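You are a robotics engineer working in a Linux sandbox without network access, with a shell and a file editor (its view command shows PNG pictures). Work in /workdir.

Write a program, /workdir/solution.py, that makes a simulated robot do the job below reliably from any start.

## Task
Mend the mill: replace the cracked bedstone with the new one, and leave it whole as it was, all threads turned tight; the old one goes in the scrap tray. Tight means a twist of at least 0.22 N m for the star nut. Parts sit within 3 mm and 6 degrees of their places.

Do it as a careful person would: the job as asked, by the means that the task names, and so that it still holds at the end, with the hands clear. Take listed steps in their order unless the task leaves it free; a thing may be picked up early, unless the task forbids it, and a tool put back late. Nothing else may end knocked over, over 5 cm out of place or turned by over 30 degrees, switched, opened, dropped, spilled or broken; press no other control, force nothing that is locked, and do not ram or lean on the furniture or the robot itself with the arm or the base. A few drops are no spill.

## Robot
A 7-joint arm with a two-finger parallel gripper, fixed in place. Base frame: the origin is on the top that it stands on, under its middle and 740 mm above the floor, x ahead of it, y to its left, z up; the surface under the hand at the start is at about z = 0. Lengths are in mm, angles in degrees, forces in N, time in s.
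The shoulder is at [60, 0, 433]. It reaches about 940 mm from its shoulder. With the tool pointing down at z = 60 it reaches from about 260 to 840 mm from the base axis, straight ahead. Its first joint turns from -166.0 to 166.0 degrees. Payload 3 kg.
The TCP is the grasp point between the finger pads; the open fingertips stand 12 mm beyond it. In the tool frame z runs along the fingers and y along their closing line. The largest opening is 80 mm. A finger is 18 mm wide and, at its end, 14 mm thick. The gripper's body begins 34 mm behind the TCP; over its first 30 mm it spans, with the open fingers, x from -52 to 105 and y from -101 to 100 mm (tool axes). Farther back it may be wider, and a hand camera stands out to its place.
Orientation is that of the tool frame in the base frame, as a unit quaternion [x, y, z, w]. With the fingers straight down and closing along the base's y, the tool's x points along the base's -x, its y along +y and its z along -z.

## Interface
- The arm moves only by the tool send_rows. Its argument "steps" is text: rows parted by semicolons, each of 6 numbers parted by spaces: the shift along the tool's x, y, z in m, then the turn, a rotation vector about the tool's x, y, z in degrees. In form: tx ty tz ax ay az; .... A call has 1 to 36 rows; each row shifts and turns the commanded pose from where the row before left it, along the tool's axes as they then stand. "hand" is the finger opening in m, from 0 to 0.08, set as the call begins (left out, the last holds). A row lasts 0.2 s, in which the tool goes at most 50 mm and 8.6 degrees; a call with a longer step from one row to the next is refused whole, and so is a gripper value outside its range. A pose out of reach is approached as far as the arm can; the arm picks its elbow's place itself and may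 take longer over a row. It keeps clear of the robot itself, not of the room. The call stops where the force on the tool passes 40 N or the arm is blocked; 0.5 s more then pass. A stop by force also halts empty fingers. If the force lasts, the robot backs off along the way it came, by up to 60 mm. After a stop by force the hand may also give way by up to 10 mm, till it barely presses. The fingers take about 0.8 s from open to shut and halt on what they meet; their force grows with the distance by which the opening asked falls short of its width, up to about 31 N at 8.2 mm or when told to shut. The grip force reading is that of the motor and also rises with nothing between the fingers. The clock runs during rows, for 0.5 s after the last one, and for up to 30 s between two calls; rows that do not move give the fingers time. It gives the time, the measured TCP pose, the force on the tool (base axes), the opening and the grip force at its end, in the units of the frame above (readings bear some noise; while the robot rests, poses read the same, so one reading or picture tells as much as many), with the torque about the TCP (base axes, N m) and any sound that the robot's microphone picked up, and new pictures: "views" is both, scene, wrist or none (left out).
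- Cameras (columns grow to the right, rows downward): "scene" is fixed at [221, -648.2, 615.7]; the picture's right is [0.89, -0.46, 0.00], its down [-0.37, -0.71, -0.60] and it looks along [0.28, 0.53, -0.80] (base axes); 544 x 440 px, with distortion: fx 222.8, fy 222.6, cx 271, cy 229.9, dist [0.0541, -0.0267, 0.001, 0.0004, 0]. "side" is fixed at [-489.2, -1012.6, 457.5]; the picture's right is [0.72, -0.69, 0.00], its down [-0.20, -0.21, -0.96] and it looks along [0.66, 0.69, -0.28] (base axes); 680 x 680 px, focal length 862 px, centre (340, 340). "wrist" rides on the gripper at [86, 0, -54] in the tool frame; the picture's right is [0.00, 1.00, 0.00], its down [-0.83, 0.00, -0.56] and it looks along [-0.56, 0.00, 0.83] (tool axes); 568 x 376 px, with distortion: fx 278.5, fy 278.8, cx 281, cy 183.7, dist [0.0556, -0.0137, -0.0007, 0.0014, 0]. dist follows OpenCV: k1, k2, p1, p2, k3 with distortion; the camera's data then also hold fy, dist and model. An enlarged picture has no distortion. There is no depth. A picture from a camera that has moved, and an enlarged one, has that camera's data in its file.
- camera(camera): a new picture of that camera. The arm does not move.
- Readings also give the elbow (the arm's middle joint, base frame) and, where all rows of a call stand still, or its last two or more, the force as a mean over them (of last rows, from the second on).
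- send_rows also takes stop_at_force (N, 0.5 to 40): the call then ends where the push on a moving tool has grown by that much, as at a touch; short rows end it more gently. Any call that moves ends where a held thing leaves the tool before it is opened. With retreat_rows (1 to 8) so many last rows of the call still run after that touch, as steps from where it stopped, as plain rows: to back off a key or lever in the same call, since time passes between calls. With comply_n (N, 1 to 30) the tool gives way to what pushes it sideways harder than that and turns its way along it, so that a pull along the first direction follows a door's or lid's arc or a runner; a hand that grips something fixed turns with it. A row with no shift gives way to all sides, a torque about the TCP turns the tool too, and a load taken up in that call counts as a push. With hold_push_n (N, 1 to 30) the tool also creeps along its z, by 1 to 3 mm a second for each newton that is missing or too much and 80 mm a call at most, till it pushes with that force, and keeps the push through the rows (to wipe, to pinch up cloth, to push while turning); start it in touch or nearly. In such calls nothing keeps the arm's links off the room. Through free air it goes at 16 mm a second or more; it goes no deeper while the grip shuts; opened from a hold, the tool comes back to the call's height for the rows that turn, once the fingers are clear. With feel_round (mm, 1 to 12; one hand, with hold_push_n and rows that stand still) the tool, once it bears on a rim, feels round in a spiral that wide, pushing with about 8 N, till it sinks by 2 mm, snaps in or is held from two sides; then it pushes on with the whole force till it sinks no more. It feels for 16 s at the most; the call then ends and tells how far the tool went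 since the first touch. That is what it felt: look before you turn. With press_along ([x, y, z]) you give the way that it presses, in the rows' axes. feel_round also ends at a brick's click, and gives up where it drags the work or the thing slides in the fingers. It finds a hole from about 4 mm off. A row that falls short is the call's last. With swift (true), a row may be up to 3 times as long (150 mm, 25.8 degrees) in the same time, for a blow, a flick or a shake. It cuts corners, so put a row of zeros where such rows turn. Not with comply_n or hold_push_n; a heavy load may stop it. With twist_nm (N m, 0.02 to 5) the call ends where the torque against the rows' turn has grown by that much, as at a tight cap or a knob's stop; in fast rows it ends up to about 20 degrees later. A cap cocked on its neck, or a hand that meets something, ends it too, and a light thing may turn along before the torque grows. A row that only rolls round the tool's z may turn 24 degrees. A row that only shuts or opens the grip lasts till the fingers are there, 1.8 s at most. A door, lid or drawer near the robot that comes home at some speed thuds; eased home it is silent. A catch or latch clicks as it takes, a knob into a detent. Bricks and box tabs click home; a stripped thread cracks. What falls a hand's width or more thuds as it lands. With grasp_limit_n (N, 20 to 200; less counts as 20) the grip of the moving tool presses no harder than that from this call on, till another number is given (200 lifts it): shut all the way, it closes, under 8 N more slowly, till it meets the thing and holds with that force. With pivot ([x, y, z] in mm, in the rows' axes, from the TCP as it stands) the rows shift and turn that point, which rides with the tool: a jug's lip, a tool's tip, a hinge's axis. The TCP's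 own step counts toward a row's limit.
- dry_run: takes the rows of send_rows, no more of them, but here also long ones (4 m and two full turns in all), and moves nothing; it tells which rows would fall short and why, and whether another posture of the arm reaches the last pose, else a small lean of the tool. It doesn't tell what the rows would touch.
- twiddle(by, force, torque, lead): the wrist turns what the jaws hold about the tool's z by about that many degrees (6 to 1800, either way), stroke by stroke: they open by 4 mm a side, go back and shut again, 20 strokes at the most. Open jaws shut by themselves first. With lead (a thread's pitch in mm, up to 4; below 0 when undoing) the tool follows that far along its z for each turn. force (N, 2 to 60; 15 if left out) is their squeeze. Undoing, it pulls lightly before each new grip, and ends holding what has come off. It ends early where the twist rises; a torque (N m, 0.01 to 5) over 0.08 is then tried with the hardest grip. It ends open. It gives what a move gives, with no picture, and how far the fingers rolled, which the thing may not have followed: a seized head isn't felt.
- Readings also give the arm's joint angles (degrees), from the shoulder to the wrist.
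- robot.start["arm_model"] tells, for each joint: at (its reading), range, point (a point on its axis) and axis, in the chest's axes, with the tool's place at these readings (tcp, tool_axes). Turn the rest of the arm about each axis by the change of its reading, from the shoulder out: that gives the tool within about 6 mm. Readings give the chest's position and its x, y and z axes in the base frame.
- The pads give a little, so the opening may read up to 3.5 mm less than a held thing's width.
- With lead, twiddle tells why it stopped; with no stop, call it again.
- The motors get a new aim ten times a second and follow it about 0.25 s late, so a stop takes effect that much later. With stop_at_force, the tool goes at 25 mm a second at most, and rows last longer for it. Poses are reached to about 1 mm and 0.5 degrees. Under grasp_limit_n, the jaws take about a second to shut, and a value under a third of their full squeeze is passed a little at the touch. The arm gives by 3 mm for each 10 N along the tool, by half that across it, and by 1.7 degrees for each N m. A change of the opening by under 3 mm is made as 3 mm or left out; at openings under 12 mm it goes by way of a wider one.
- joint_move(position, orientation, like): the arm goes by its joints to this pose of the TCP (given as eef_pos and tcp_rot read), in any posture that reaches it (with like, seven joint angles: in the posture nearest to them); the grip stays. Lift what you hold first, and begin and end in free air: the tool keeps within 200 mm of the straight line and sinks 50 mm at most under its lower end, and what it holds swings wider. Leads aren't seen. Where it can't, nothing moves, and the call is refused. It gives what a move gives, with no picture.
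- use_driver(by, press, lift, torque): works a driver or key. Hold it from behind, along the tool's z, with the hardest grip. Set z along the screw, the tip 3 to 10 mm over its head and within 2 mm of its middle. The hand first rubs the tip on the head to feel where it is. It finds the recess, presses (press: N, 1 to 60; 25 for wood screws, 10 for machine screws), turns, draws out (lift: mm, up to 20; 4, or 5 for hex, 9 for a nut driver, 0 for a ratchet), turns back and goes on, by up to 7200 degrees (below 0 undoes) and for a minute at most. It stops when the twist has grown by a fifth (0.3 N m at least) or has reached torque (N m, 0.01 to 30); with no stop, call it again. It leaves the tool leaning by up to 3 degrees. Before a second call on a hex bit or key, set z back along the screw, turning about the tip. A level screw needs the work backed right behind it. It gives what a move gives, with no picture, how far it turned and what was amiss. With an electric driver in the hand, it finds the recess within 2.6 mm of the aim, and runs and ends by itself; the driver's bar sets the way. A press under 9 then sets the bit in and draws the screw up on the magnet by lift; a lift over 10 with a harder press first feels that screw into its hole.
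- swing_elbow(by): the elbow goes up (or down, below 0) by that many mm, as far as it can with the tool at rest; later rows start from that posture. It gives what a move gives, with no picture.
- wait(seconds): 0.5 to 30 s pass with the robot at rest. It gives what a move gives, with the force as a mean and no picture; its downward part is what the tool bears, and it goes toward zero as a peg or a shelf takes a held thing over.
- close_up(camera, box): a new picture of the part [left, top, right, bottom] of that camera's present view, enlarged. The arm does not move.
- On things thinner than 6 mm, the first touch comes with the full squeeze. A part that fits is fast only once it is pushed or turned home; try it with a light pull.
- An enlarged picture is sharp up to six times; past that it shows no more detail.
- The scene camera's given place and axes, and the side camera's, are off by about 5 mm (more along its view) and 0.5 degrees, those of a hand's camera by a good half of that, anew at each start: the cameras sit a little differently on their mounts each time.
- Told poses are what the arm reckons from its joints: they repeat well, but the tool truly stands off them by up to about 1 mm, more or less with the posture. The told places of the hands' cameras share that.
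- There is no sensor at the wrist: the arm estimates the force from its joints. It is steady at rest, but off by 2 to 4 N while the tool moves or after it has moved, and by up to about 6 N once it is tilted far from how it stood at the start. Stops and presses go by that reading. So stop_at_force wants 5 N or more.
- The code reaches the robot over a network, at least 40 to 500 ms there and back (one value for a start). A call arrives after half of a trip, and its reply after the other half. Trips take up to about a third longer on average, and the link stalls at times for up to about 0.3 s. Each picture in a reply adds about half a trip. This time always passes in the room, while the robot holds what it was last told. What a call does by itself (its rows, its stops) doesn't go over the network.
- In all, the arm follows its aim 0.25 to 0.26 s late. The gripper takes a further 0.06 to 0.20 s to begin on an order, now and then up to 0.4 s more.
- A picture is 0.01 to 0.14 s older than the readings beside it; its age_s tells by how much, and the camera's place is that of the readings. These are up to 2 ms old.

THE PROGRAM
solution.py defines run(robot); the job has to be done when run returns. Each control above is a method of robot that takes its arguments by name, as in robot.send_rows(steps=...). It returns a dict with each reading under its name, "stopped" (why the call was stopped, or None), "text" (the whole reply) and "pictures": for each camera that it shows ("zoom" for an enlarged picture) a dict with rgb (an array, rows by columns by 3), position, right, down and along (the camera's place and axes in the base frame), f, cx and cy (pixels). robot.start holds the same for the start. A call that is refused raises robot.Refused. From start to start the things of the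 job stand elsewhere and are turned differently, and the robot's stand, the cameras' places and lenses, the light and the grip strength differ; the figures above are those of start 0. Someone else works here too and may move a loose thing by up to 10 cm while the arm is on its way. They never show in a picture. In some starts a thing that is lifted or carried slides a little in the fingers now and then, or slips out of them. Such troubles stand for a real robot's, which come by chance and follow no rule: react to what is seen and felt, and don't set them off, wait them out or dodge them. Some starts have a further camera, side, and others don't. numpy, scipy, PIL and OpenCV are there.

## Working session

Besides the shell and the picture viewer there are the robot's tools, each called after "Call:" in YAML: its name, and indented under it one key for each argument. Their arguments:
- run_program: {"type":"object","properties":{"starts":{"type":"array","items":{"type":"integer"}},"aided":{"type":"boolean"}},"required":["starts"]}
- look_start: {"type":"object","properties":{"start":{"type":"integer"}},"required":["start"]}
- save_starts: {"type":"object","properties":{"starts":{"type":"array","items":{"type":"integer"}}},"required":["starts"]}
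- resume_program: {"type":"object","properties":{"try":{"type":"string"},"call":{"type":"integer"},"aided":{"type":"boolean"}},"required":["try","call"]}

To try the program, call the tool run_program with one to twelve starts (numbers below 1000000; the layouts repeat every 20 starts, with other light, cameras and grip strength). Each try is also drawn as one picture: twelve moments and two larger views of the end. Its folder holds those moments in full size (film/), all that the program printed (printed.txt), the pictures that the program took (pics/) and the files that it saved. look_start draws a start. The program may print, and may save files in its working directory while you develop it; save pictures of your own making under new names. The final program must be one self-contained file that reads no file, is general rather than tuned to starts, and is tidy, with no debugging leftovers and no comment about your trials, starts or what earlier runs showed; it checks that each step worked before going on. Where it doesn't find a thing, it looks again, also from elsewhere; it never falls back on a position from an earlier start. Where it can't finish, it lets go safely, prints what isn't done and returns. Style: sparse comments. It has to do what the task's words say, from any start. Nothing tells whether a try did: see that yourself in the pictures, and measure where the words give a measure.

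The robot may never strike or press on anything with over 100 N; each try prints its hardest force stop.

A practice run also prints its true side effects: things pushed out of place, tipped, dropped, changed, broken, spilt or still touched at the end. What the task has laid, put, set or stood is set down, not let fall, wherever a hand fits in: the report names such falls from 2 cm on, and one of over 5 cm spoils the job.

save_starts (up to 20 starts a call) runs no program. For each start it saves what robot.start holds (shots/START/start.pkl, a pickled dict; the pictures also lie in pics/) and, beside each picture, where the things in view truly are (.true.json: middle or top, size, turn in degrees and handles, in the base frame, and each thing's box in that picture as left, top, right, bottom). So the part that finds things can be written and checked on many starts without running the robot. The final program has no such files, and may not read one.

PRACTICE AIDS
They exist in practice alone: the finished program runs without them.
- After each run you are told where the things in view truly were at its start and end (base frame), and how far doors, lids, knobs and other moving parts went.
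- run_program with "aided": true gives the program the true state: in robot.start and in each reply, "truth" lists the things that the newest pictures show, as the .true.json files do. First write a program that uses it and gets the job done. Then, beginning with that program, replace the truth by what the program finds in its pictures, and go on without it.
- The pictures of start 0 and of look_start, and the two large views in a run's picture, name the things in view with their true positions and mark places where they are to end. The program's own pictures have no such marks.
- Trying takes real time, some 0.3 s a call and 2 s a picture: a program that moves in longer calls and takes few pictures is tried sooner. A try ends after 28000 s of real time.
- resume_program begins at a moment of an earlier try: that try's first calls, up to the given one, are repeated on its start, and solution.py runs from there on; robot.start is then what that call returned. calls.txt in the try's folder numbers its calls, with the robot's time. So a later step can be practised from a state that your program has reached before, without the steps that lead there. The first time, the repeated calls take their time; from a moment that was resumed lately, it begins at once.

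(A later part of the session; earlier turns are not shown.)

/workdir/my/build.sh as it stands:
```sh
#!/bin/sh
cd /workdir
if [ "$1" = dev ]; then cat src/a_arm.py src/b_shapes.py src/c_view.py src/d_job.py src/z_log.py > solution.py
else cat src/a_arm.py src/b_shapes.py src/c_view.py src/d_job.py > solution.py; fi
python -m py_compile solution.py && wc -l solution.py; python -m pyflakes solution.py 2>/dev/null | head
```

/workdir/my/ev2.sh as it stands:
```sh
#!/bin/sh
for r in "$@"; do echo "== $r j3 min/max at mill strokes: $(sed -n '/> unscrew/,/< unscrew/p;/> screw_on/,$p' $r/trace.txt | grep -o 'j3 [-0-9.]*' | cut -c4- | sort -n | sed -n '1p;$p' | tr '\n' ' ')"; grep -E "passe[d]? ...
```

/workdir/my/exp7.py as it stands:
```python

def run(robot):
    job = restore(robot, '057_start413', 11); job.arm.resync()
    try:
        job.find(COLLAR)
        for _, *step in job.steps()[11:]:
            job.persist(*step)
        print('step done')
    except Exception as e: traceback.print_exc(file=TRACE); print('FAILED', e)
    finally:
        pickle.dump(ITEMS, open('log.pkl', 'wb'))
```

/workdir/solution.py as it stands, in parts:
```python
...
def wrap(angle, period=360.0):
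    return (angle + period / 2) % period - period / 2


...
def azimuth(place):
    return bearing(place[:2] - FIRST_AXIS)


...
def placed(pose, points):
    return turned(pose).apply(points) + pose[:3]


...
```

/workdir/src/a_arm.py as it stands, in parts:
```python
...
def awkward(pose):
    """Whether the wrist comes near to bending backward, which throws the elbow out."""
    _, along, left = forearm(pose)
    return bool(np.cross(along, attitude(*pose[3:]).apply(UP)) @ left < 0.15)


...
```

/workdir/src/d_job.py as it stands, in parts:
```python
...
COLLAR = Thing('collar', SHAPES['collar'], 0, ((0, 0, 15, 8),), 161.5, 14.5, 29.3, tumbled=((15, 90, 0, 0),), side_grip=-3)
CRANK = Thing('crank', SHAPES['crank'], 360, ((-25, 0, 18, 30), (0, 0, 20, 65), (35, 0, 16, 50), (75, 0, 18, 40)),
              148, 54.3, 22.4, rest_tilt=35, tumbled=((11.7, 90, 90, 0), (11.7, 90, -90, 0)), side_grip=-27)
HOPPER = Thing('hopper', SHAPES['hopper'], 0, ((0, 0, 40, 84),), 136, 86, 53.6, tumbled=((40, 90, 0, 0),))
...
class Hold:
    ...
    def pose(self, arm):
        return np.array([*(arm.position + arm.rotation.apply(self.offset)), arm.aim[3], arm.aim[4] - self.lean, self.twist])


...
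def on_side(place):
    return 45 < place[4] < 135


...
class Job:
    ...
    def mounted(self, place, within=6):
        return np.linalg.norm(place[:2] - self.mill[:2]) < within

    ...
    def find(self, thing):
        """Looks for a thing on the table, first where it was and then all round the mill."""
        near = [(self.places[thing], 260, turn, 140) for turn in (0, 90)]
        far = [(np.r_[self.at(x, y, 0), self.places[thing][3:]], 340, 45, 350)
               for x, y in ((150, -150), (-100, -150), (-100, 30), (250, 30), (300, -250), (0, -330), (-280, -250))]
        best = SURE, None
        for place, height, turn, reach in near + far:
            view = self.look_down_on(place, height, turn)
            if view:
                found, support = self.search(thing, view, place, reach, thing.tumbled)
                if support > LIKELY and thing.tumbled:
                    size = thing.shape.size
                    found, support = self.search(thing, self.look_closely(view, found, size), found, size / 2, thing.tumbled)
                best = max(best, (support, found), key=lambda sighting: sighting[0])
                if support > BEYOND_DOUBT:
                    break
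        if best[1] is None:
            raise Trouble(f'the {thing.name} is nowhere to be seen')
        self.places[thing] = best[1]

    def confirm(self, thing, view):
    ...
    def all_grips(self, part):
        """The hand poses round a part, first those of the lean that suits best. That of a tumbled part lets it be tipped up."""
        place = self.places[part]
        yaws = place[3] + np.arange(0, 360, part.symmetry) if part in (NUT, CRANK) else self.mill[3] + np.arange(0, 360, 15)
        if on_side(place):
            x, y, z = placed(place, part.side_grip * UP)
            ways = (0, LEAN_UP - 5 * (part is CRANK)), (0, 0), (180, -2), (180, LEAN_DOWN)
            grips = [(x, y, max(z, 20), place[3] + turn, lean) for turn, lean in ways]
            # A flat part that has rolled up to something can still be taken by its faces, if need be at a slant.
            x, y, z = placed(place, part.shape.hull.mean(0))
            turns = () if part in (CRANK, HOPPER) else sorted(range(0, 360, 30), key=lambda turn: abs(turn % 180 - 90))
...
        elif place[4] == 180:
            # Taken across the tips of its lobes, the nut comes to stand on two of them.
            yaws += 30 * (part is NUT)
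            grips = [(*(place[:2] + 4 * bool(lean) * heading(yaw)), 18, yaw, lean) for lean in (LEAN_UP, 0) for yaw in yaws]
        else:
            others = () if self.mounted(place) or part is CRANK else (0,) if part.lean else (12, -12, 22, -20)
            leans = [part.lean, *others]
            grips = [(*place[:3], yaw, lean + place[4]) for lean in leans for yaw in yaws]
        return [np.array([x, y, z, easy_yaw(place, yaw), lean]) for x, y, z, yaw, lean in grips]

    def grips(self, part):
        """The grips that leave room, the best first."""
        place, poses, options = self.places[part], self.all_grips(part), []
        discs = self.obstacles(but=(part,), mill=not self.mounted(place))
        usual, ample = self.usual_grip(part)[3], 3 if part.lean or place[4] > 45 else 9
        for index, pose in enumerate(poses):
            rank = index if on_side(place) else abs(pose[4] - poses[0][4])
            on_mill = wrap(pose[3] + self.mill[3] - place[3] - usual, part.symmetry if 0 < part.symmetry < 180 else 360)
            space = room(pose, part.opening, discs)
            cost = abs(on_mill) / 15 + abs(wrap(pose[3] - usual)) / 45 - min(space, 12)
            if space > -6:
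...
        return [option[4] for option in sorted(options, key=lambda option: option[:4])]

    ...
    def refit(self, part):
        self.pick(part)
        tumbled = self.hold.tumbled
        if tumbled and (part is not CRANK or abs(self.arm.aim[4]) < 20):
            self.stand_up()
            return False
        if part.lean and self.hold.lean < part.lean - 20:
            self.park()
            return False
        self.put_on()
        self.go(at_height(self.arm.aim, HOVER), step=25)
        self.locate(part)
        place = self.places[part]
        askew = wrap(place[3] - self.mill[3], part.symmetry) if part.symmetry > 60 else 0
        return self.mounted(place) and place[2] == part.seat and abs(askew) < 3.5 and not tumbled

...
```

```bash
cd /workdir; python - <<'E'
p='src/d_job.py'; s=open(p).read()
old='''        self.places[thing] = best[1]
'''
new='''        self.places[thing] = place = best[1]
        # The collar's faces are alike, and it is tipped up more easily from the far side.
        if thing is COLLAR and on_side(place) and abs(wrap(place[3] - azimuth(place))) > 90:
            place[:4] = *placed(place, 2 * thing.shape.hull.mean(0)), place[3] + 180
'''
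assert s.count(old)==1; s=s.replace(old,new)
open(p,'w').write(s)
E
sed -i 's/^        job.find(COLLAR)/        job.places[COLLAR][:2] = 425, 310; job.find(COLLAR)/' my/exp7.py
my/build.sh dev; cat my/exp7.py >> solution.py; awk '$2>584 && $2<590' runs/063_start413/calls.txt
```

```text
1497 solution.py
359 585.0 s send_rows
360 586.4 s send_rows
361 587.4 s send_rows
362 587.5 s dry_run
```

Call:
resume_program:
  try: "063_start413"
  call: 361

```text
start 413: the program ran to its end; ended at 861 s after 143 calls; force stops 0; side effects: none; picture: runs/064_start413/film.png
truly, at the start (base frame, mm): new bedstone middle [401.0, 296.0, 9.0], turned -160.0 degrees; mill hopper middle [171.0, 324.0, 92.0], turned 45.0 degrees; mill crank middle [197.0, 350.0, 132.0], turned 45.0 degrees; brass collar middle [171.0, 324.0, 150.0], turned 45.0 degrees; star nut middle [171.0, 324.0, 164.0], turned 45.0 degrees; scrap tray top [313.0, 467.0, 4.0], turned -108.0 degrees
truly, at the end (base frame, mm): runner stone middle [171.0, 324.0, 82.0], turned 45.0 degrees; mill hopper middle [171.0, 324.0, 92.0], turned 42.0 degrees; mill crank middle [197.0, 349.0, 132.0], turned 45.0 degrees; brass collar middle [171.0, 323.0, 150.0], turned -119.0 degrees; star nut middle [171.0, 324.0, 164.0], turned 35.0 degrees; cracked bedstone middle [318.0, 466.0, 13.0], turned 102.0 degrees; scrap tray top [313.0, 467.0, 4.0], turned -108.0 degrees; scrap tray middle [313.0, 467.0, 13.0], turned -108.0 degrees; leaflet middle [50.0, 610.0, 133.0], turned 37.0 degrees; peg board middle [-83.0, 169.0, 27.0], turned 45.0 degrees
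step done
```

```bash
cd /workdir; sed -n '1,/> refit star nut/p' runs/064_start413/trace.txt | grep -E "^ {0,6}[<>]|stopped|heard|pause,hand" | grep -vE "> (reachable|confirm|see_in_hand|lift_off|approach|grasp)|< lift_off" | cut -c1-140 | head -70
```

```text
> find collar
< find None [429.0,321.2,15.1,90.2,90.0,0.0]
> refit collar
  > pick collar
      < reachable [429.0,318.2,20.0,90.2,50.0] 
      < confirm True [429.3,320.1,15.1,90.2,90.0,0.0]
    < approach True 
      609s pause,hand [429.3,317.1,20.0,90.2,50.0] e [-0.3,-0.4,-0.2] F [1.8,-3.8,2.9] Tz -0.03 gap 28.3 sw 15 j3 14.0 
      < see_in_hand [-1.9,-2.7,-39.1,0.0] 
    < grasp None Hold([-5.8,-0.0,0.3],-40.0,0.0)
  < pick None 
  > stand_up
    < reachable [553.0,395.4,14.5,-44.9,-35.0] 
    626s step,stop_at_force [553.0,395.4,15.5,-44.9,-35.0] e [0.2,0.2,0.0] F [1.8,-0.9,2.7] Tz 0.12 gap 28.3 sw 27 j3 -30.6 stopped in row 4
    > recover
      627s pause,hand [553.0,395.4,15.5,-44.9,-35.0] e [-0.1,-0.7,0.0] F [2.9,-1.0,3.7] Tz 0.04 gap 53.2 sw 27 j3 -30.6 
      > locate collar
      < locate None [556.9,391.7,14.5,-44.9,0.0,0.0]
    < recover None 
  < stand_up None 
< refit False 
> refit collar
  > pick collar
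      < reachable [556.9,391.7,14.5,-44.9,0.0] 
      < confirm True [555.9,391.6,14.5,-44.9,0.0,0.0]
    < approach True 
      652s pause,hand [555.9,391.6,14.5,-44.9,0.0] e [-1.0,0.8,-0.1] F [0.4,0.7,2.6] Tz 0.11 gap 28.0 sw 17 j3 -13.0 
      < see_in_hand [0.5,-1.3,-0.4,0.0] 
    < grasp None Hold([-1.2,0.0,0.1],0.0,0.0)
  < pick None 
  > put_on
    < reachable [170.5,322.9,161.6,45.1,0.0] 
    > update_hold
      < see_in_hand [0.6,-1.2,-0.8,0.0] 
    < update_hold None Hold([-1.2,0.0,0.1],0.0,0.0)
    > pass_tip [170.5,322.9,178.1,45.1,0.0]
    < pass_tip True 
    > slide_home [170.5,322.9,161.6,45.1,0.0]
      670s step,stop_at_force [170.5,322.9,161.0,45.1,0.0] e [-0.0,-0.2,0.0] F [-0.8,-0.5,2.2] Tz 0.15 gap 28.0 sw 1 j3 -4.6 stopped in row 
    < slide_home True 
    672s pause,hand [170.5,322.9,161.0,45.1,0.0] e [-0.0,-0.2,-0.1] F [-0.1,-0.2,0.8] Tz 0.13 gap 52.8 sw 1 j3 -4.6 
  < put_on None 
  > locate collar
    > see_on_spindle collar
    < see_on_spindle [171.6,323.0,161.0,45.1,0.0,0.0] 
  < locate None [171.4,323.8,161.5,45.1,0.0,0.0]
< refit True 
> refit star nut
```

```bash
cd /workdir; sed -n '/> refit crank/,/> refit star nut/p' runs/057_start420/trace.txt | sed -n '/> put_on/,$p' | grep -vE "> (reachable|confirm|see_in_hand|lift_off|approach|grasp)|< lift_off|PIC" | cut -c1-175 | head -90
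```

```text
  > put_on
    < reachable [158.0,-350.5,147.9,-89.8,0.0] 
    481s step [158.0,-350.5,258.0,-89.8,0.0] e [0.3,0.0,0.0] F [1.7,-1.0,-3.4] Tz -0.07 gap 22.6 sw 3 j3 -12.5 
    482s step [158.0,-350.5,255.9,-89.8,0.0] e [0.4,-0.1,0.4] F [2.1,-0.7,-3.5] Tz 0.05 gap 22.6 sw 3 j3 -12.4 
    > update_hold
        482s views [158.0,-350.5,255.9,-89.8,0.0] e [0.4,-0.1,0.3] F [2.0,-0.6,-3.4] Tz 0.05 gap 22.6 sw 3 j3 -12.4 
        FIT crank [157.8,-350.8,256.3,-89.8,-0.8,1.1] support 0.76 
      < see_in_hand [-0.2,-0.1,0.8,1.1] 
    < update_hold None Hold([-0.2,0.0,-0.1],0.0,1.1)
    484s move [158.0,-350.5,238.9,-91.0,0.0] e [0.1,0.0,-0.1] F [2.9,0.5,-1.2] Tz 0.0 gap 22.6 sw 2 j3 -12.7 
    > pass_tip [158.0,-350.5,226.4,-91.0,0.0]
      485s stop_at_force [158.0,-350.5,232.4,-91.0,0.0] e [0.1,0.0,0.1] F [3.0,0.4,-2.1] Tz 0.05 gap 22.6 sw 2 j3 -12.8 
      486s step,stop_at_force [158.0,-350.5,226.4,-91.0,0.0] e [0.2,-0.1,0.3] F [2.7,0.4,-2.4] Tz -0.06 gap 22.6 sw 1 j3 -12.9 
    < pass_tip True 
    > slide_home [158.0,-350.5,147.9,-91.0,0.0]
      489s stop_at_force [158.0,-350.5,153.9,-91.0,0.0] e [0.2,0.8,-0.1] F [2.8,4.8,-1.8] Tz 0.0 gap 22.6 sw 3 j3 -8.4 
      492s step,stop_at_force [158.0,-350.5,147.6,-91.0,0.0] e [0.2,0.7,0.0] F [1.8,2.3,-0.5] Tz 0.06 gap 22.6 sw 3 j3 -7.1 stopped in row 7: the force on the tool changed by 
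    < slide_home True 
    493s pause,hand [158.0,-350.5,147.6,-91.0,0.0] e [0.1,-0.1,-0.3] F [1.6,0.6,-1.4] Tz 0.07 gap 46.6 sw 3 j3 -7.1 
  < put_on None 
  495s step [158.0,-350.5,225.0,-91.0,0.0] e [-0.3,0.1,-0.2] F [1.3,-0.2,-1.0] Tz -0.21 gap 46.6 sw 2 j3 -15.6 
  > locate crank
    > see_on_spindle crank
      496s step [158.0,-350.7,225.0,-89.8,0.0] e [-0.6,-0.8,-0.1] F [0.9,-0.4,-1.0] Tz -0.14 gap 46.6 sw 2 j3 -15.7 
      496s views [158.0,-350.7,225.0,-89.8,0.0] e [-0.6,-0.7,-0.2] F [0.8,-0.4,-1.1] Tz -0.12 gap 46.6 sw 2 j3 -15.7 
      FIT crank [157.3,-349.6,150.0,-88.9,0.0,0.0] support 0.60 
    < see_on_spindle [157.3,-349.6,150.0,-88.9,0.0,0.0] 
  < locate None [158.0,-350.7,148.0,-88.9,0.0,0.0]
< refit True 
> refit collar
  > pick collar
      < reachable [-31.0,-553.3,14.5,-89.8,0.0] 
      500s step,hand [-31.0,-553.3,225.0,-89.8,0.0] e [-0.8,-0.0,-0.5] F [0.2,0.8,-1.5] Tz -0.06 gap 53.6 sw 9 j3 -22.7 
      502s step,hand [-31.0,-553.3,104.5,-89.8,0.0] e [0.0,0.1,-0.2] F [1.0,1.4,0.0] Tz 0.05 gap 53.6 sw 12 j3 -13.7 
      504s stop_at_force [-31.0,-553.3,55.5,-89.8,0.0] e [0.5,-0.3,-0.5] F [0.4,0.9,0.1] Tz 0.03 gap 53.6 sw 12 j3 -10.8 
      506s step,stop_at_force [-31.0,-553.3,49.5,-89.8,0.0] e [0.5,-0.3,-0.2] F [0.5,1.0,-0.5] Tz 0.02 gap 53.6 sw 12 j3 -10.5 
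      506s views [-31.0,-553.3,49.5,-89.8,0.0] e [0.6,-0.3,-0.1] F [0.6,0.9,-0.6] Tz 0.03 gap 53.6 sw 12 j3 -10.5 
        FIT collar [-31.4,-553.0,14.5,-89.8,0.0,0.0] support 0.91 
      < confirm True [-31.4,-553.0,14.5,-89.8,0.0,0.0]
      507s move [-31.4,-553.0,44.5,-89.8,0.0] e [-0.1,0.3,-0.5] F [1.0,0.9,-0.2] Tz -0.03 gap 53.6 sw 12 j3 -10.1 
      509s stop_at_force [-31.4,-553.0,20.5,-89.8,0.0] e [0.3,0.2,-0.6] F [3.0,0.7,-0.3] Tz 0.04 gap 53.6 sw 12 j3 -9.0 
      510s step,stop_at_force [-31.4,-553.0,14.5,-89.8,0.0] e [0.4,-0.3,-0.5] F [1.8,1.3,-1.1] Tz 0.09 gap 53.6 sw 12 j3 -8.7 
    < approach True 
      512s pause,hand [-31.4,-553.0,14.5,-89.8,0.0] e [0.3,-0.2,-0.5] F [1.8,1.1,-0.8] Tz 0.07 gap 28.9 sw 12 j3 -8.7 
        513s views [-31.4,-553.0,14.5,-89.8,0.0] e [0.4,-0.2,-0.5] F [1.8,1.1,-0.8] Tz 0.07 gap 28.9 sw 12 j3 -8.7 
        FIT collar [-32.0,-552.4,14.6,-89.8,0.1,-0.0] support 0.90 
      < see_in_hand [0.8,-0.6,-0.1,-0.0] 
    < grasp None Hold([0.3,-0.0,-0.5],0.0,-0.0)
      514s stop_at_force [-31.4,-553.0,26.5,-89.8,0.0] e [0.4,-0.0,0.1] F [1.3,1.0,-1.5] Tz -0.08 gap 28.9 sw 12 j3 -9.2 
      515s step [-31.4,-553.0,74.5,-89.8,0.0] e [0.0,-0.4,0.4] F [0.7,-0.3,-1.9] Tz -0.11 gap 28.9 sw 12 j3 -12.0 
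  < pick None 
  > put_on
    < reachable [158.0,-351.0,161.0,-89.8,0.0] 
    520s step [158.0,-351.0,225.0,-89.8,0.0] e [0.5,-0.1,0.0] F [1.9,1.0,-0.3] Tz 0.04 gap 28.9 sw 2 j3 -18.5 
    520s step [158.0,-351.0,207.0,-89.8,0.0] e [0.4,-0.8,-0.4] F [1.1,0.3,-0.9] Tz 0.05 gap 28.9 sw 0 j3 -18.8 
    > update_hold
        521s views [158.0,-351.0,207.0,-89.8,0.0] e [0.3,-0.6,-0.6] F [0.8,0.3,-0.7] Tz 0.05 gap 28.9 sw 0 j3 -18.8 
        FIT collar [157.3,-350.5,207.4,-89.8,0.2,-0.0] support 0.67 
      < see_in_hand [1.1,-1.0,-0.2,-0.0] 
    < update_hold None Hold([0.3,0.0,-0.5],0.0,-0.0)
    522s move [158.0,-351.0,190.0,-89.8,0.0] e [0.5,-0.4,-0.1] F [0.9,1.3,-1.8] Tz 0.11 gap 28.9 sw 1 j3 -18.3 
    > pass_tip [158.0,-351.0,177.5,-89.8,0.0]
      523s stop_at_force [158.0,-351.0,183.5,-89.8,0.0] e [0.8,-0.5,-0.1] F [1.4,0.5,-1.4] Tz 0.09 gap 28.9 sw 2 j3 -17.7 
      524s step,stop_at_force [158.0,-351.0,177.5,-89.8,0.0] e [-0.1,-0.1,-0.4] F [1.3,3.0,0.5] Tz 0.07 gap 28.9 sw 2 j3 -16.9 
    < pass_tip True 
    > slide_home [158.0,-351.0,161.0,-89.8,0.0]
      526s stop_at_force [158.0,-351.0,167.0,-89.8,0.0] e [-0.1,-0.2,-0.5] F [2.7,0.8,-0.1] Tz 0.08 gap 28.9 sw 3 j3 -14.9 
      527s step,stop_at_force [158.0,-351.0,160.9,-89.8,0.0] e [0.1,0.2,0.0] F [1.6,-0.2,-0.6] Tz -0.05 gap 28.9 sw 4 j3 -13.8 stopped in row 6: the force on the tool changed 
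    < slide_home True 
    529s pause,hand [158.0,-351.0,160.9,-89.8,0.0] e [0.1,0.2,0.0] F [1.4,0.0,-0.4] Tz -0.04 gap 52.9 sw 4 j3 -13.7 
  < put_on None 
  530s step [158.0,-351.0,225.0,-89.8,0.0] e [0.0,-0.6,0.1] F [1.7,0.5,-0.1] Tz -0.14 gap 52.9 sw 2 j3 -21.1 
  > locate collar
    > see_on_spindle collar
      531s step [158.0,-350.7,225.0,-89.8,0.0] e [0.1,-1.0,0.0] F [1.6,0.6,0.0] Tz -0.13 gap 52.9 sw 2 j3 -21.1 
      532s views [158.0,-350.7,225.0,-89.8,0.0] e [0.2,-1.0,0.0] F [1.4,0.7,0.2] Tz -0.14 gap 52.9 sw 2 j3 -21.1 
      FIT collar [157.8,-350.5,161.1,-89.8,0.0,0.0] support 0.69 
    < see_on_spindle [157.8,-350.5,161.1,-89.8,0.0,0.0] 
  < locate None [158.0,-350.7,161.5,-89.8,0.0,0.0]
< refit True 
> refit star nut
```

```bash
cd /workdir; my/build.sh; cp solution.py my/final_b.py; grep -n "open(\|pickle\|truth" solution.py
```

```text
1398 solution.py
```

Call:
run_program:
  starts: [600,601,602,603,604,605,606,607,608,609]

```text
start 600: the program ran to its end; ended at 754 s after 432 calls; force stops 0; side effects: none; picture: runs/065_start600/film.png
truly, at the start (base frame, mm): new bedstone middle [43.0, -472.0, 9.0], turned 65.0 degrees; runner stone middle [158.0, -350.0, 81.0], turned -90.0 degrees; mill hopper middle [158.0, -350.0, 92.0], turned -90.0 degrees; mill crank middle [158.0, -387.0, 132.0], turned -90.0 degrees; brass collar middle [158.0, -350.0, 150.0], turned -90.0 degrees; star nut middle [158.0, -350.0, 164.0], turned -90.0 degrees; scrap tray top [165.0, -588.0, 4.0], turned 97.0 degrees; leaflet middle [385.0, -441.0, 133.0], turned -95.0 degrees
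truly, at the end (base frame, mm): new bedstone middle [158.0, -350.0, 64.0], turned 91.0 degrees; runner stone middle [158.0, -350.0, 82.0], turned -90.0 degrees; mill hopper middle [159.0, -350.0, 92.0], turned -93.0 degrees; mill crank middle [157.0, -387.0, 132.0], turned -91.0 degrees; brass collar middle [158.0, -350.0, 150.0], turned -90.0 degrees; star nut middle [158.0, -350.0, 164.0], turned -108.0 degrees; cracked bedstone middle [167.0, -588.0, 13.0], turned -38.0 degrees; scrap tray top [165.0, -588.0, 4.0], turned 97.0 degrees; leaflet middle [385.0, -441.0, 133.0], turned -95.0 degrees; scrap tray middle [165.0, -588.0, 13.0], turned 97.0 degrees; peg board middle [228.0, -60.0, 27.0], turned -90.0 degrees
The mill is mended.

start 601: the program ran to its end; ended at 849 s after 487 calls; force stops 0; side effects: none; picture: runs/065_start601/film.png
truly, at the start (base frame, mm): new bedstone middle [668.0, 52.0, 9.0], turned -93.0 degrees; runner stone middle [500.0, 158.0, 81.0], turned 0.0 degrees; mill hopper middle [500.0, 158.0, 92.0], turned 0.0 degrees; mill crank middle [537.0, 158.0, 132.0], turned 0.0 degrees; brass collar middle [500.0, 158.0, 150.0], turned 0.0 degrees; star nut middle [500.0, 158.0, 164.0], turned 0.0 degrees; scrap tray top [810.0, 138.0, 4.0], turned 0.0 degrees; leaflet middle [434.0, 438.0, 133.0], turned 8.0 degrees
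truly, at the end (base frame, mm): new bedstone middle [500.0, 158.0, 64.0], turned -90.0 degrees; runner stone middle [500.0, 159.0, 82.0], turned -180.0 degrees; mill hopper middle [500.0, 158.0, 92.0], turned 0.0 degrees; mill crank middle [536.0, 158.0, 132.0], turned -1.0 degrees; brass collar middle [499.0, 158.0, 150.0], turned 23.0 degrees; star nut middle [500.0, 158.0, 164.0], turned -18.0 degrees; cracked bedstone middle [809.0, 136.0, 13.0], turned 49.0 degrees; scrap tray top [810.0, 138.0, 4.0], turned 0.0 degrees; leaflet middle [434.0, 438.0, 133.0], turned 8.0 degrees; peg board middle [210.0, 228.0, 27.0], turned 0.0 degrees; scrap tray middle [810.0, 138.0, 13.0], turned 0.0 degrees
The mill is mended.

start 602: the program ran to its end; ended at 885 s after 429 calls; force stops 0; side effects: none; picture: runs/065_start602/film.png
truly, at the start (base frame, mm): new bedstone middle [647.0, 8.0, 9.0], turned 52.0 degrees; mill hopper middle [550.0, 108.0, 92.0], turned 0.0 degrees; mill crank middle [587.0, 108.0, 132.0], turned 0.0 degrees; brass collar middle [550.0, 108.0, 150.0], turned 0.0 degrees; star nut middle [550.0, 108.0, 164.0], turned 0.0 degrees; scrap tray top [788.0, 81.0, 4.0], turned 144.0 degrees
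truly, at the end (base frame, mm): new bedstone middle [550.0, 108.0, 64.0], turned 90.0 degrees; runner stone middle [550.0, 108.0, 82.0], turned 0.0 degrees; mill hopper middle [550.0, 108.0, 92.0], turned 0.0 degrees; mill crank middle [586.0, 108.0, 132.0], turned 0.0 degrees; brass collar middle [550.0, 108.0, 150.0], turned -2.0 degrees; star nut middle [550.0, 108.0, 164.0], turned 40.0 degrees; cracked bedstone middle [785.0, 80.0, 13.0], turned -171.0 degrees; scrap tray top [788.0, 81.0, 4.0], turned 144.0 degrees; leaflet middle [516.0, 364.0, 133.0], turned 2.0 degrees; scrap tray middle [788.0, 81.0, 13.0], turned 144.0 degrees; peg board middle [260.0, 178.0, 27.0], turned 0.0 degrees
The mill is mended.

start 603: the program ran to its end; ended at 744 s after 420 calls; force stops 0; side effects: none; picture: runs/065_start603/film.png
truly, at the start (base frame, mm): new bedstone middle [500.0, 339.0, 9.0], turned 65.0 degrees; runner stone middle [400.0, 258.0, 81.0], turned 0.0 degrees; mill hopper middle [400.0, 258.0, 92.0], turned 0.0 degrees; mill crank middle [436.0, 258.0, 132.0], turned 0.0 degrees; brass collar middle [400.0, 258.0, 150.0], turned 0.0 degrees; star nut middle [400.0, 258.0, 164.0], turned 0.0 degrees; scrap tray top [710.0, 238.0, 4.0], turned 0.0 degrees
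truly, at the end (base frame, mm): new bedstone middle [400.0, 258.0, 64.0], turned 0.0 degrees; runner stone middle [400.0, 258.0, 82.0], turned 0.0 degrees; mill hopper middle [400.0, 258.0, 92.0], turned 0.0 degrees; mill crank middle [436.0, 257.0, 132.0], turned -1.0 degrees; brass collar middle [399.0, 258.0, 150.0], turned 0.0 degrees; star nut middle [400.0, 258.0, 164.0], turned -16.0 degrees; cracked bedstone middle [708.0, 238.0, 13.0], turned -60.0 degrees; scrap tray top [710.0, 239.0, 4.0], turned 0.0 degrees; leaflet middle [496.0, 551.0, 133.0], turned 9.0 degrees; peg board middle [110.0, 328.0, 27.0], turned 0.0 degrees; scrap tray middle [710.0, 239.0, 13.0], turned 0.0 degrees
The mill is mended.

start 604: the program ran to its end; ended at 737 s after 413 calls; force stops 0; side effects: none; picture: runs/065_start604/film.png
truly, at the start (base frame, mm): new bedstone middle [600.0, -84.0, 9.0], turned 120.0 degrees; runner stone middle [450.0, 58.0, 81.0], turned 0.0 degrees; mill hopper middle [450.0, 58.0, 92.0], turned 0.0 degrees; mill crank middle [487.0, 58.0, 132.0], turned 0.0 degrees; brass collar middle [450.0, 58.0, 150.0], turned 0.0 degrees; star nut middle [450.0, 58.0, 164.0], turned 0.0 degrees; scrap tray top [760.0, 38.0, 4.0], turned 0.0 degrees; leaflet middle [416.0, 351.0, 133.0], turned 11.0 degrees
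truly, at the end (base frame, mm): new bedstone middle [450.0, 58.0, 64.0], turned 90.0 degrees; runner stone middle [450.0, 59.0, 82.0], turned 0.0 degrees; mill hopper middle [451.0, 59.0, 92.0], turned 0.0 degrees; mill crank middle [486.0, 58.0, 132.0], turned -1.0 degrees; brass collar middle [450.0, 59.0, 150.0], turned -1.0 degrees; star nut middle [450.0, 58.0, 164.0], turned -15.0 degrees; cracked bedstone middle [763.0, 39.0, 13.0], turned -45.0 degrees; scrap tray top [760.0, 38.0, 4.0], turned 0.0 degrees; leaflet middle [416.0, 351.0, 133.0], turned 11.0 degrees; peg board middle [160.0, 128.0, 27.0], turned 0.0 degrees; scrap tray middle [760.0, 38.0, 13.0], turned 0.0 degrees
The mill is mended.

start 605: the program ran to its end; ended at 614 s after 318 calls; force stops 0; side effects: none; picture: runs/065_start605/film.png
truly, at the start (base frame, mm): new bedstone middle [497.0, -553.0, 9.0], turned 37.0 degrees; mill hopper middle [465.0, -313.0, 92.0], turned -45.0 degrees; mill crank middle [491.0, -339.0, 132.0], turned -45.0 degrees; brass collar middle [465.0, -313.0, 150.0], turned -45.0 degrees; star nut middle [465.0, -313.0, 164.0], turned -45.0 degrees; scrap tray top [670.0, -546.0, 4.0], turned -45.0 degrees
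truly, at the end (base frame, mm): new bedstone middle [466.0, -313.0, 64.0], turned 46.0 degrees; runner stone middle [465.0, -313.0, 82.0], turned -45.0 degrees; mill hopper middle [465.0, -312.0, 92.0], turned -42.0 degrees; mill crank middle [359.0, -347.0, 20.0], turned -67.0 degrees; brass collar middle [303.0, -292.0, 4.0], turned -43.0 degrees; star nut middle [346.0, -208.0, 10.0], turned 16.0 degrees; cracked bedstone middle [671.0, -540.0, 13.0], turned -75.0 degrees; scrap tray top [670.0, -546.0, 4.0], turned -45.0 degrees; leaflet middle [576.0, -88.0, 133.0], turned -45.0 degrees
Stopped: a step fails again and again. Not done: fitting the crank, fitting the collar, fitting the star nut, screwing the star nut down, tightening the star nut.

start 606: the program ran to its end; ended at 785 s after 441 calls; force stops 0; side effects: none; picture: runs/065_start606/film.png
truly, at the start (base frame, mm): new bedstone middle [681.0, 5.0, 9.0], turned 130.0 degrees; runner stone middle [550.0, 158.0, 81.0], turned 0.0 degrees; mill hopper middle [550.0, 158.0, 92.0], turned 0.0 degrees; mill crank middle [587.0, 158.0, 132.0], turned 0.0 degrees; brass collar middle [550.0, 158.0, 150.0], turned 0.0 degrees; star nut middle [550.0, 158.0, 164.0], turned 0.0 degrees; scrap tray top [860.0, 138.0, 4.0], turned 0.0 degrees; leaflet middle [570.0, 409.0, 133.0], turned 2.0 degrees; peg board middle [260.0, 228.0, 27.0], turned 0.0 degrees
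truly, at the end (base frame, mm): new bedstone middle [550.0, 158.0, 64.0], turned 90.0 degrees; runner stone middle [550.0, 158.0, 82.0], turned 0.0 degrees; mill hopper middle [550.0, 159.0, 92.0], turned 0.0 degrees; mill crank middle [586.0, 157.0, 132.0], turned -2.0 degrees; brass collar middle [550.0, 158.0, 150.0], turned -11.0 degrees; star nut middle [550.0, 158.0, 164.0], turned 41.0 degrees; cracked bedstone middle [857.0, 136.0, 13.0], turned -30.0 degrees; scrap tray top [861.0, 138.0, 4.0], turned 0.0 degrees; leaflet middle [570.0, 409.0, 133.0], turned 2.0 degrees; peg board middle [260.0, 228.0, 27.0], turned 0.0 degrees; scrap tray middle [861.0, 138.0, 13.0], turned 0.0 degrees
The mill is mended.

start 607: the program ran to its end; ended at 719 s after 413 calls; force stops 0; side effects: none; picture: runs/065_start607/film.png
truly, at the start (base frame, mm): new bedstone middle [579.0, 115.0, 9.0], turned -26.0 degrees; runner stone middle [450.0, 58.0, 81.0], turned 0.0 degrees; mill hopper middle [450.0, 58.0, 92.0], turned 0.0 degrees; mill crank middle [487.0, 58.0, 132.0], turned 0.0 degrees; brass collar middle [450.0, 58.0, 150.0], turned 0.0 degrees; star nut middle [450.0, 58.0, 164.0], turned 0.0 degrees; scrap tray top [760.0, 38.0, 4.0], turned 0.0 degrees
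truly, at the end (base frame, mm): new bedstone middle [450.0, 58.0, 64.0], turned -90.0 degrees; runner stone middle [450.0, 58.0, 82.0], turned 0.0 degrees; mill hopper middle [451.0, 58.0, 92.0], turned 0.0 degrees; mill crank middle [486.0, 58.0, 132.0], turned 0.0 degrees; brass collar middle [450.0, 58.0, 150.0], turned 0.0 degrees; star nut middle [450.0, 58.0, 164.0], turned -18.0 degrees; cracked bedstone middle [761.0, 37.0, 13.0], turned -45.0 degrees; scrap tray top [760.0, 38.0, 4.0], turned 0.0 degrees; leaflet middle [358.0, 328.0, 133.0], turned -2.0 degrees; peg board middle [160.0, 128.0, 27.0], turned 0.0 degrees; scrap tray middle [760.0, 38.0, 13.0], turned 0.0 degrees
The mill is mended.

start 608: the program ran to its end; ended at 815 s after 411 calls; force stops 0; side effects: none; picture: runs/065_start608/film.png
truly, at the start (base frame, mm): new bedstone middle [736.0, 41.0, 9.0], turned 0.0 degrees; runner stone middle [500.0, 158.0, 81.0], turned 0.0 degrees; mill hopper middle [500.0, 158.0, 92.0], turned 0.0 degrees; mill crank middle [537.0, 158.0, 132.0], turned 0.0 degrees; brass collar middle [500.0, 158.0, 150.0], turned 0.0 degrees; star nut middle [500.0, 158.0, 164.0], turned 0.0 degrees; scrap tray top [710.0, 185.0, 4.0], turned 120.0 degrees; leaflet middle [486.0, 468.0, 133.0], turned -10.0 degrees
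truly, at the end (base frame, mm): new bedstone middle [500.0, 158.0, 64.0], turned 1.0 degrees; runner stone middle [500.0, 158.0, 82.0], turned 0.0 degrees; mill hopper middle [499.0, 158.0, 92.0], turned 0.0 degrees; mill crank middle [536.0, 158.0, 132.0], turned 0.0 degrees; brass collar middle [500.0, 159.0, 150.0], turned -13.0 degrees; star nut middle [500.0, 158.0, 164.0], turned -24.0 degrees; cracked bedstone middle [710.0, 182.0, 13.0], turned -16.0 degrees; scrap tray top [710.0, 186.0, 4.0], turned 120.0 degrees; scrap tray middle [710.0, 186.0, 13.0], turned 120.0 degrees; leaflet middle [486.0, 468.0, 133.0], turned -10.0 degrees; peg board middle [210.0, 228.0, 27.0], turned 0.0 degrees
The mill is mended.

start 609: the program ran to its end; ended at 718 s after 415 calls; force stops 0; side effects: none; picture: runs/065_start609/film.png
truly, at the start (base frame, mm): new bedstone middle [635.0, -14.0, 9.0], turned 142.0 degrees; mill hopper middle [450.0, 108.0, 92.0], turned 0.0 degrees; mill crank middle [487.0, 108.0, 132.0], turned 0.0 degrees; brass collar middle [450.0, 108.0, 150.0], turned 0.0 degrees; star nut middle [450.0, 108.0, 164.0], turned 0.0 degrees; scrap tray top [668.0, 127.0, 4.0], turned 152.0 degrees
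truly, at the end (base frame, mm): new bedstone middle [450.0, 108.0, 64.0], turned -180.0 degrees; runner stone middle [450.0, 108.0, 82.0], turned 0.0 degrees; mill hopper middle [451.0, 108.0, 92.0], turned 0.0 degrees; mill crank middle [486.0, 108.0, 132.0], turned -1.0 degrees; brass collar middle [449.0, 108.0, 150.0], turned -1.0 degrees; star nut middle [450.0, 108.0, 164.0], turned -15.0 degrees; cracked bedstone middle [669.0, 125.0, 13.0], turned 107.0 degrees; scrap tray top [668.0, 127.0, 4.0], turned 152.0 degrees; leaflet middle [363.0, 367.0, 133.0], turned 11.0 degrees; scrap tray middle [668.0, 127.0, 13.0], turned 152.0 degrees; peg board middle [160.0, 178.0, 27.0], turned 0.0 degrees
The mill is mended.
```

View /workdir/runs/065_start605/film.png

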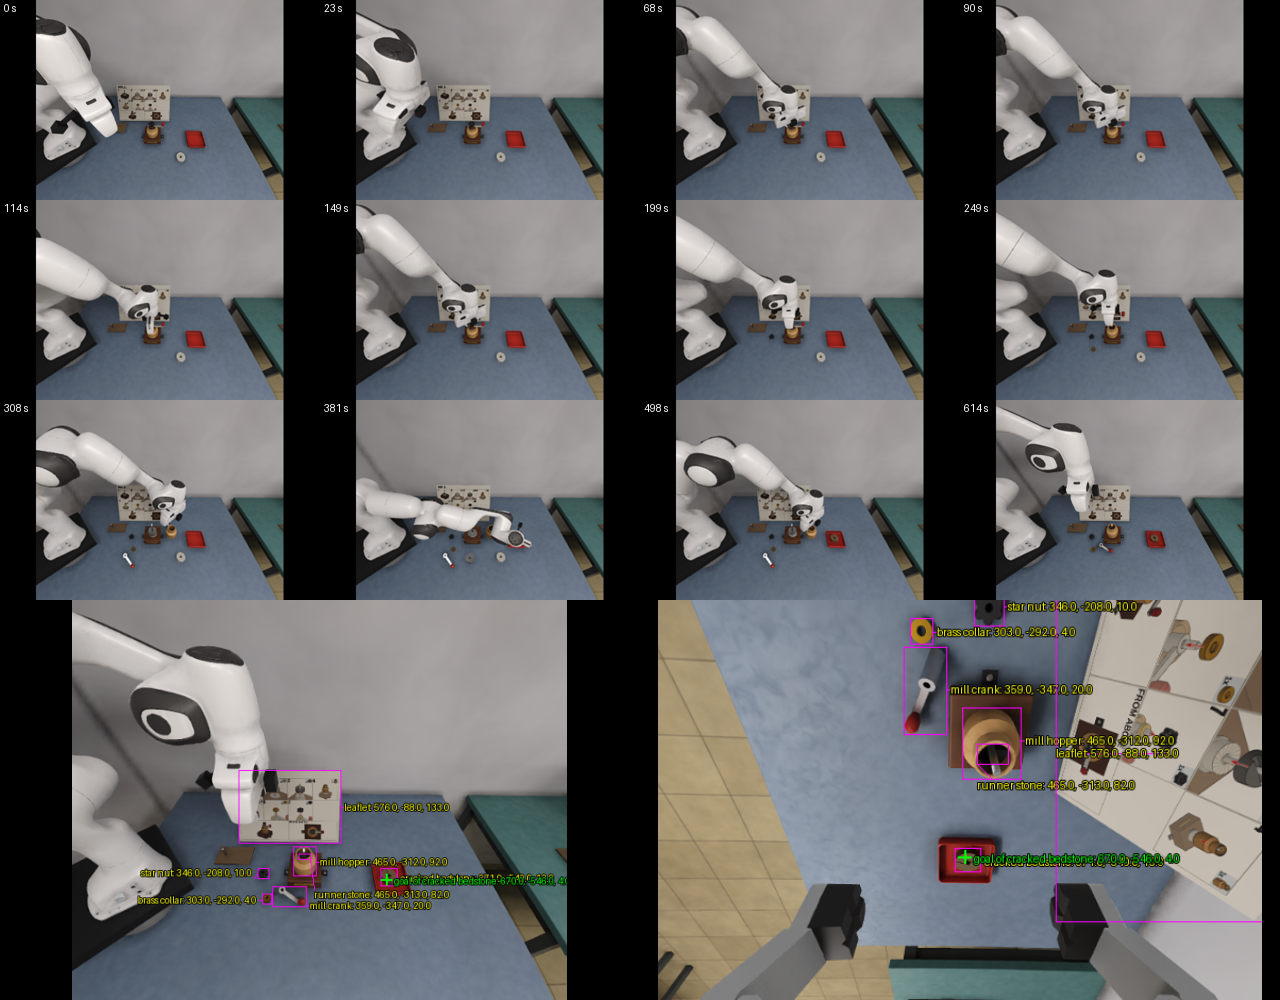

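```bash
cd /workdir; tail -60 runs/065_start605/calls.txt | awk '{printf "%s:%s:%s ", $1,$2,$4}'; echo; cat runs/065_start605/printed.txt | tail -5 | cut -c1-400; my/build.sh dev
```

```text
259:508.1:send_rows 260:509.2:send_rows 261:511.0:send_rows 262:512.7:send_rows 263:513.2:dry_run 264:516.5:send_rows 265:517.6:send_rows 266:518.7:send_rows 267:520.2:send_rows 268:521.4:send_rows 269:523.1:send_rows 270:528.3:send_rows 271:531.1:send_rows 272:533.0:send_rows 273:534.7:send_rows 274:536.1:send_rows 275:537.2:send_rows 276:538.3:dry_run 277:540.8:send_rows 278:542.5:send_rows 279:545.4:send_rows 280:547.1:send_rows 281:548.2:send_rows 282:549.7:send_rows 283:551.6:send_rows 284:553.3:send_rows 285:555.3:send_rows 286:556.4:send_rows 287:558.3:send_rows 288:560.0:send_rows 289:560.5:dry_run 290:563.9:send_rows 291:566.2:send_rows 292:567.4:send_rows 293:568.7:send_rows 294:569.8:send_rows 295:572.2:send_rows 296:573.4:send_rows 297:574.9:dry_run 298:577.1:send_rows 299:578.3:send_rows 300:585.7:close_up 301:593.6:send_rows 302:595.4:joint_move 303:596.5:send_rows 304:597.6:joint_move 305:598.8:send_rows 306:599.9:joint_move 307:601.0:send_rows 308:602.1:joint_move 309:603.3:send_rows 310:604.5:joint_move 311:605.7:send_rows 312:606.8:joint_move 313:608.0:send_rows 314:609.1:joint_move 315:610.2:send_rows 316:611.3:joint_move 317:613.0:send_rows 318:614.1:send_rows 
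Stopped: a step fails again and again. Not done: fitting the crank, fitting the collar, fitting the star nut, screwing the star nut down, tightening the star nut.
1497 solution.py
```

```bash
cd /workdir; python - <<'E'
p='src/d_job.py'; s=open(p).read()
def rep(old,new):
    global s
    assert s.count(old)==1, old; s=s.replace(old,new)
rep('''            # A flat part that has rolled up to something can still be taken by its faces, if need be at a slant.
            x, y, z = placed(place, part.shape.hull.mean(0))
            turns = () if part in (CRANK, HOPPER) else sorted(range(0, 360, 30), key=lambda turn: abs(turn % 180 - 90))
            grips += [(x, y, max(z, 17), place[3] + turn, lean) for turn in turns for lean in (-2, 10, 19)]
''','''            # A part that has rolled up to something can still be taken at a slant, a flat one also by its faces.
            turns = 25, -25, 155, -155
            if part not in (CRANK, HOPPER):
                x, y, z = placed(place, part.shape.hull.mean(0))
                turns = sorted(range(0, 360, 30), key=lambda turn: abs(turn % 180 - 90))
            grips += [(x, y, max(z, 18), place[3] + turn, lean) for turn in turns for lean in (-2, 10, 19)]
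''')
rep('''        else:
            others = () if self.mounted(place) or part is CRANK else (0,) if part.lean else (12, -12, 22, -20)
''','''        elif part is CRANK and not self.mounted(place):
            grips = [(*place[:3], place[3] + turn, place[4]) for turn in (0, 22, -22, 38, -38)]
        else:
            others = () if self.mounted(place) else (0,) if part.lean else (12, -12, 22, -20)
''')
rep('''            rank = index if on_side(place) else abs(pose[4] - poses[0][4])
''','''            last_resort = part is CRANK and not on_side(place) and index > 0
            rank = index if on_side(place) else abs(pose[4] - poses[0][4])
''')
rep('options.append((-min(space, ample), awkward(pose), rank, cost, pose))','options.append((last_resort, -min(space, ample), awkward(pose), rank, cost, pose))')
rep('return [option[4] for option in sorted(options, key=lambda option: option[:4])]','return [option[-1] for option in sorted(options, key=lambda option: option[:-1])]')
rep('''        if part.lean and self.hold.lean < part.lean - 20:
''','''        slanted = part is CRANK and not tumbled and abs(wrap(self.hold.twist)) > 15
        if slanted or part.lean and self.hold.lean < part.lean - 20:
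''')
open(p,'w').write(s)
E
my/build.sh dev
```

```text
1503 solution.py
```

Call:
run_program:
  starts: [605]

```text
start 605: the program ran to its end; ended at 931 s after 464 calls; force stops 0; side effects: none; picture: runs/066_start605/film.png
truly, at the start (base frame, mm): new bedstone middle [497.0, -553.0, 9.0], turned 37.0 degrees; mill hopper middle [465.0, -313.0, 92.0], turned -45.0 degrees; mill crank middle [491.0, -339.0, 132.0], turned -45.0 degrees; brass collar middle [465.0, -313.0, 150.0], turned -45.0 degrees; star nut middle [465.0, -313.0, 164.0], turned -45.0 degrees; scrap tray top [670.0, -546.0, 4.0], turned -45.0 degrees
truly, at the end (base frame, mm): new bedstone middle [465.0, -313.0, 64.0], turned 45.0 degrees; runner stone middle [465.0, -312.0, 82.0], turned -45.0 degrees; mill hopper middle [466.0, -312.0, 92.0], turned -51.0 degrees; mill crank middle [490.0, -339.0, 132.0], turned -46.0 degrees; brass collar middle [465.0, -313.0, 150.0], turned -37.0 degrees; star nut middle [465.0, -313.0, 164.0], turned -3.0 degrees; cracked bedstone middle [671.0, -545.0, 13.0], turned -75.0 degrees; scrap tray top [670.0, -546.0, 4.0], turned -45.0 degrees; leaflet middle [576.0, -88.0, 133.0], turned -45.0 degrees; peg board middle [310.0, -58.0, 27.0], turned -45.0 degrees; scrap tray middle [670.0, -546.0, 13.0], turned -45.0 degrees
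The mill is mended.
```

```bash
cd /workdir; my/ev2.sh runs/066_start605; sed -n '/> refit crank/,/> refit collar/p' runs/066_start605/trace.txt | grep -E "^ {0,6}[<>]|stopped|heard|pause,hand|> reachable" | grep -vE "> (confirm|see_in_hand|lift_off|approach|grasp)|< lift_off" | cut -c1-170 | head -70
```

```text
== runs/066_start605 j3 min/max at mill strokes: -4.2 51.6 
<! refit Slipped('the collar slips out of the fingers')
<! refit Slipped('the collar slips out of the fingers')
> refit crank
  > pick crank
      > reachable ([239.3,-313.9,54.3,-89.6,35.0],[239.3,-313.9,54.3,-67.6,35.0],[239.3,-313.9,54.3,-51.6,35.0],[239.3,-313.9,54.3,-111.6,35.0],[239.3,-313.9,54.3,-127.6,
      < reachable [239.3,-313.9,54.3,-89.6,35.0] 
      < confirm True [239.0,-313.7,54.3,-89.5,35.0,0.0]
    < approach True 
      583s pause,hand [239.0,-313.7,54.3,-89.5,35.0] e [0.5,1.3,-0.1] F [0.7,-0.5,1.6] Tz 0.18 gap 22.7 sw 2 j3 5.9 
      < see_in_hand [-0.8,-0.4,0.2,1.4] 
    < grasp None Hold([-1.0,-0.0,-0.8],0.0,0.0)
  < pick None 
  > put_on
    > reachable ([464.3,-312.3,147.2,-45.1,0.0])
    < reachable [464.3,-312.3,147.2,-45.1,0.0] 
    > update_hold
      < see_in_hand [-1.4,-0.1,0.2,0.5] 
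    < update_hold None Hold([-1.0,0.0,-0.8],0.0,0.5)
    > pass_tip [464.3,-312.3,225.7,-45.7,0.0]
    < pass_tip True 
    > slide_home [464.3,-312.3,147.2,-45.7,0.0]
      606s step,stop_at_force [464.3,-312.3,147.5,-45.7,0.0] e [0.2,0.1,0.0] F [-0.6,1.2,-0.3] Tz 0.11 gap 22.7 sw 7 j3 11.9 stopped in row 6: the force on the tool chang
    < slide_home True 
    608s pause,hand [464.3,-312.3,147.5,-45.7,0.0] e [1.0,-0.5,-0.1] F [0.0,0.4,0.4] Tz 0.1 gap 46.4 sw 7 j3 11.9 
  < put_on None 
  > locate crank
    > see_on_spindle crank
    < see_on_spindle [464.6,-312.7,149.4,-45.0,0.0,0.0] 
  < locate None [465.0,-313.0,148.0,-45.0,0.0,0.0]
< refit True 
> refit collar
```

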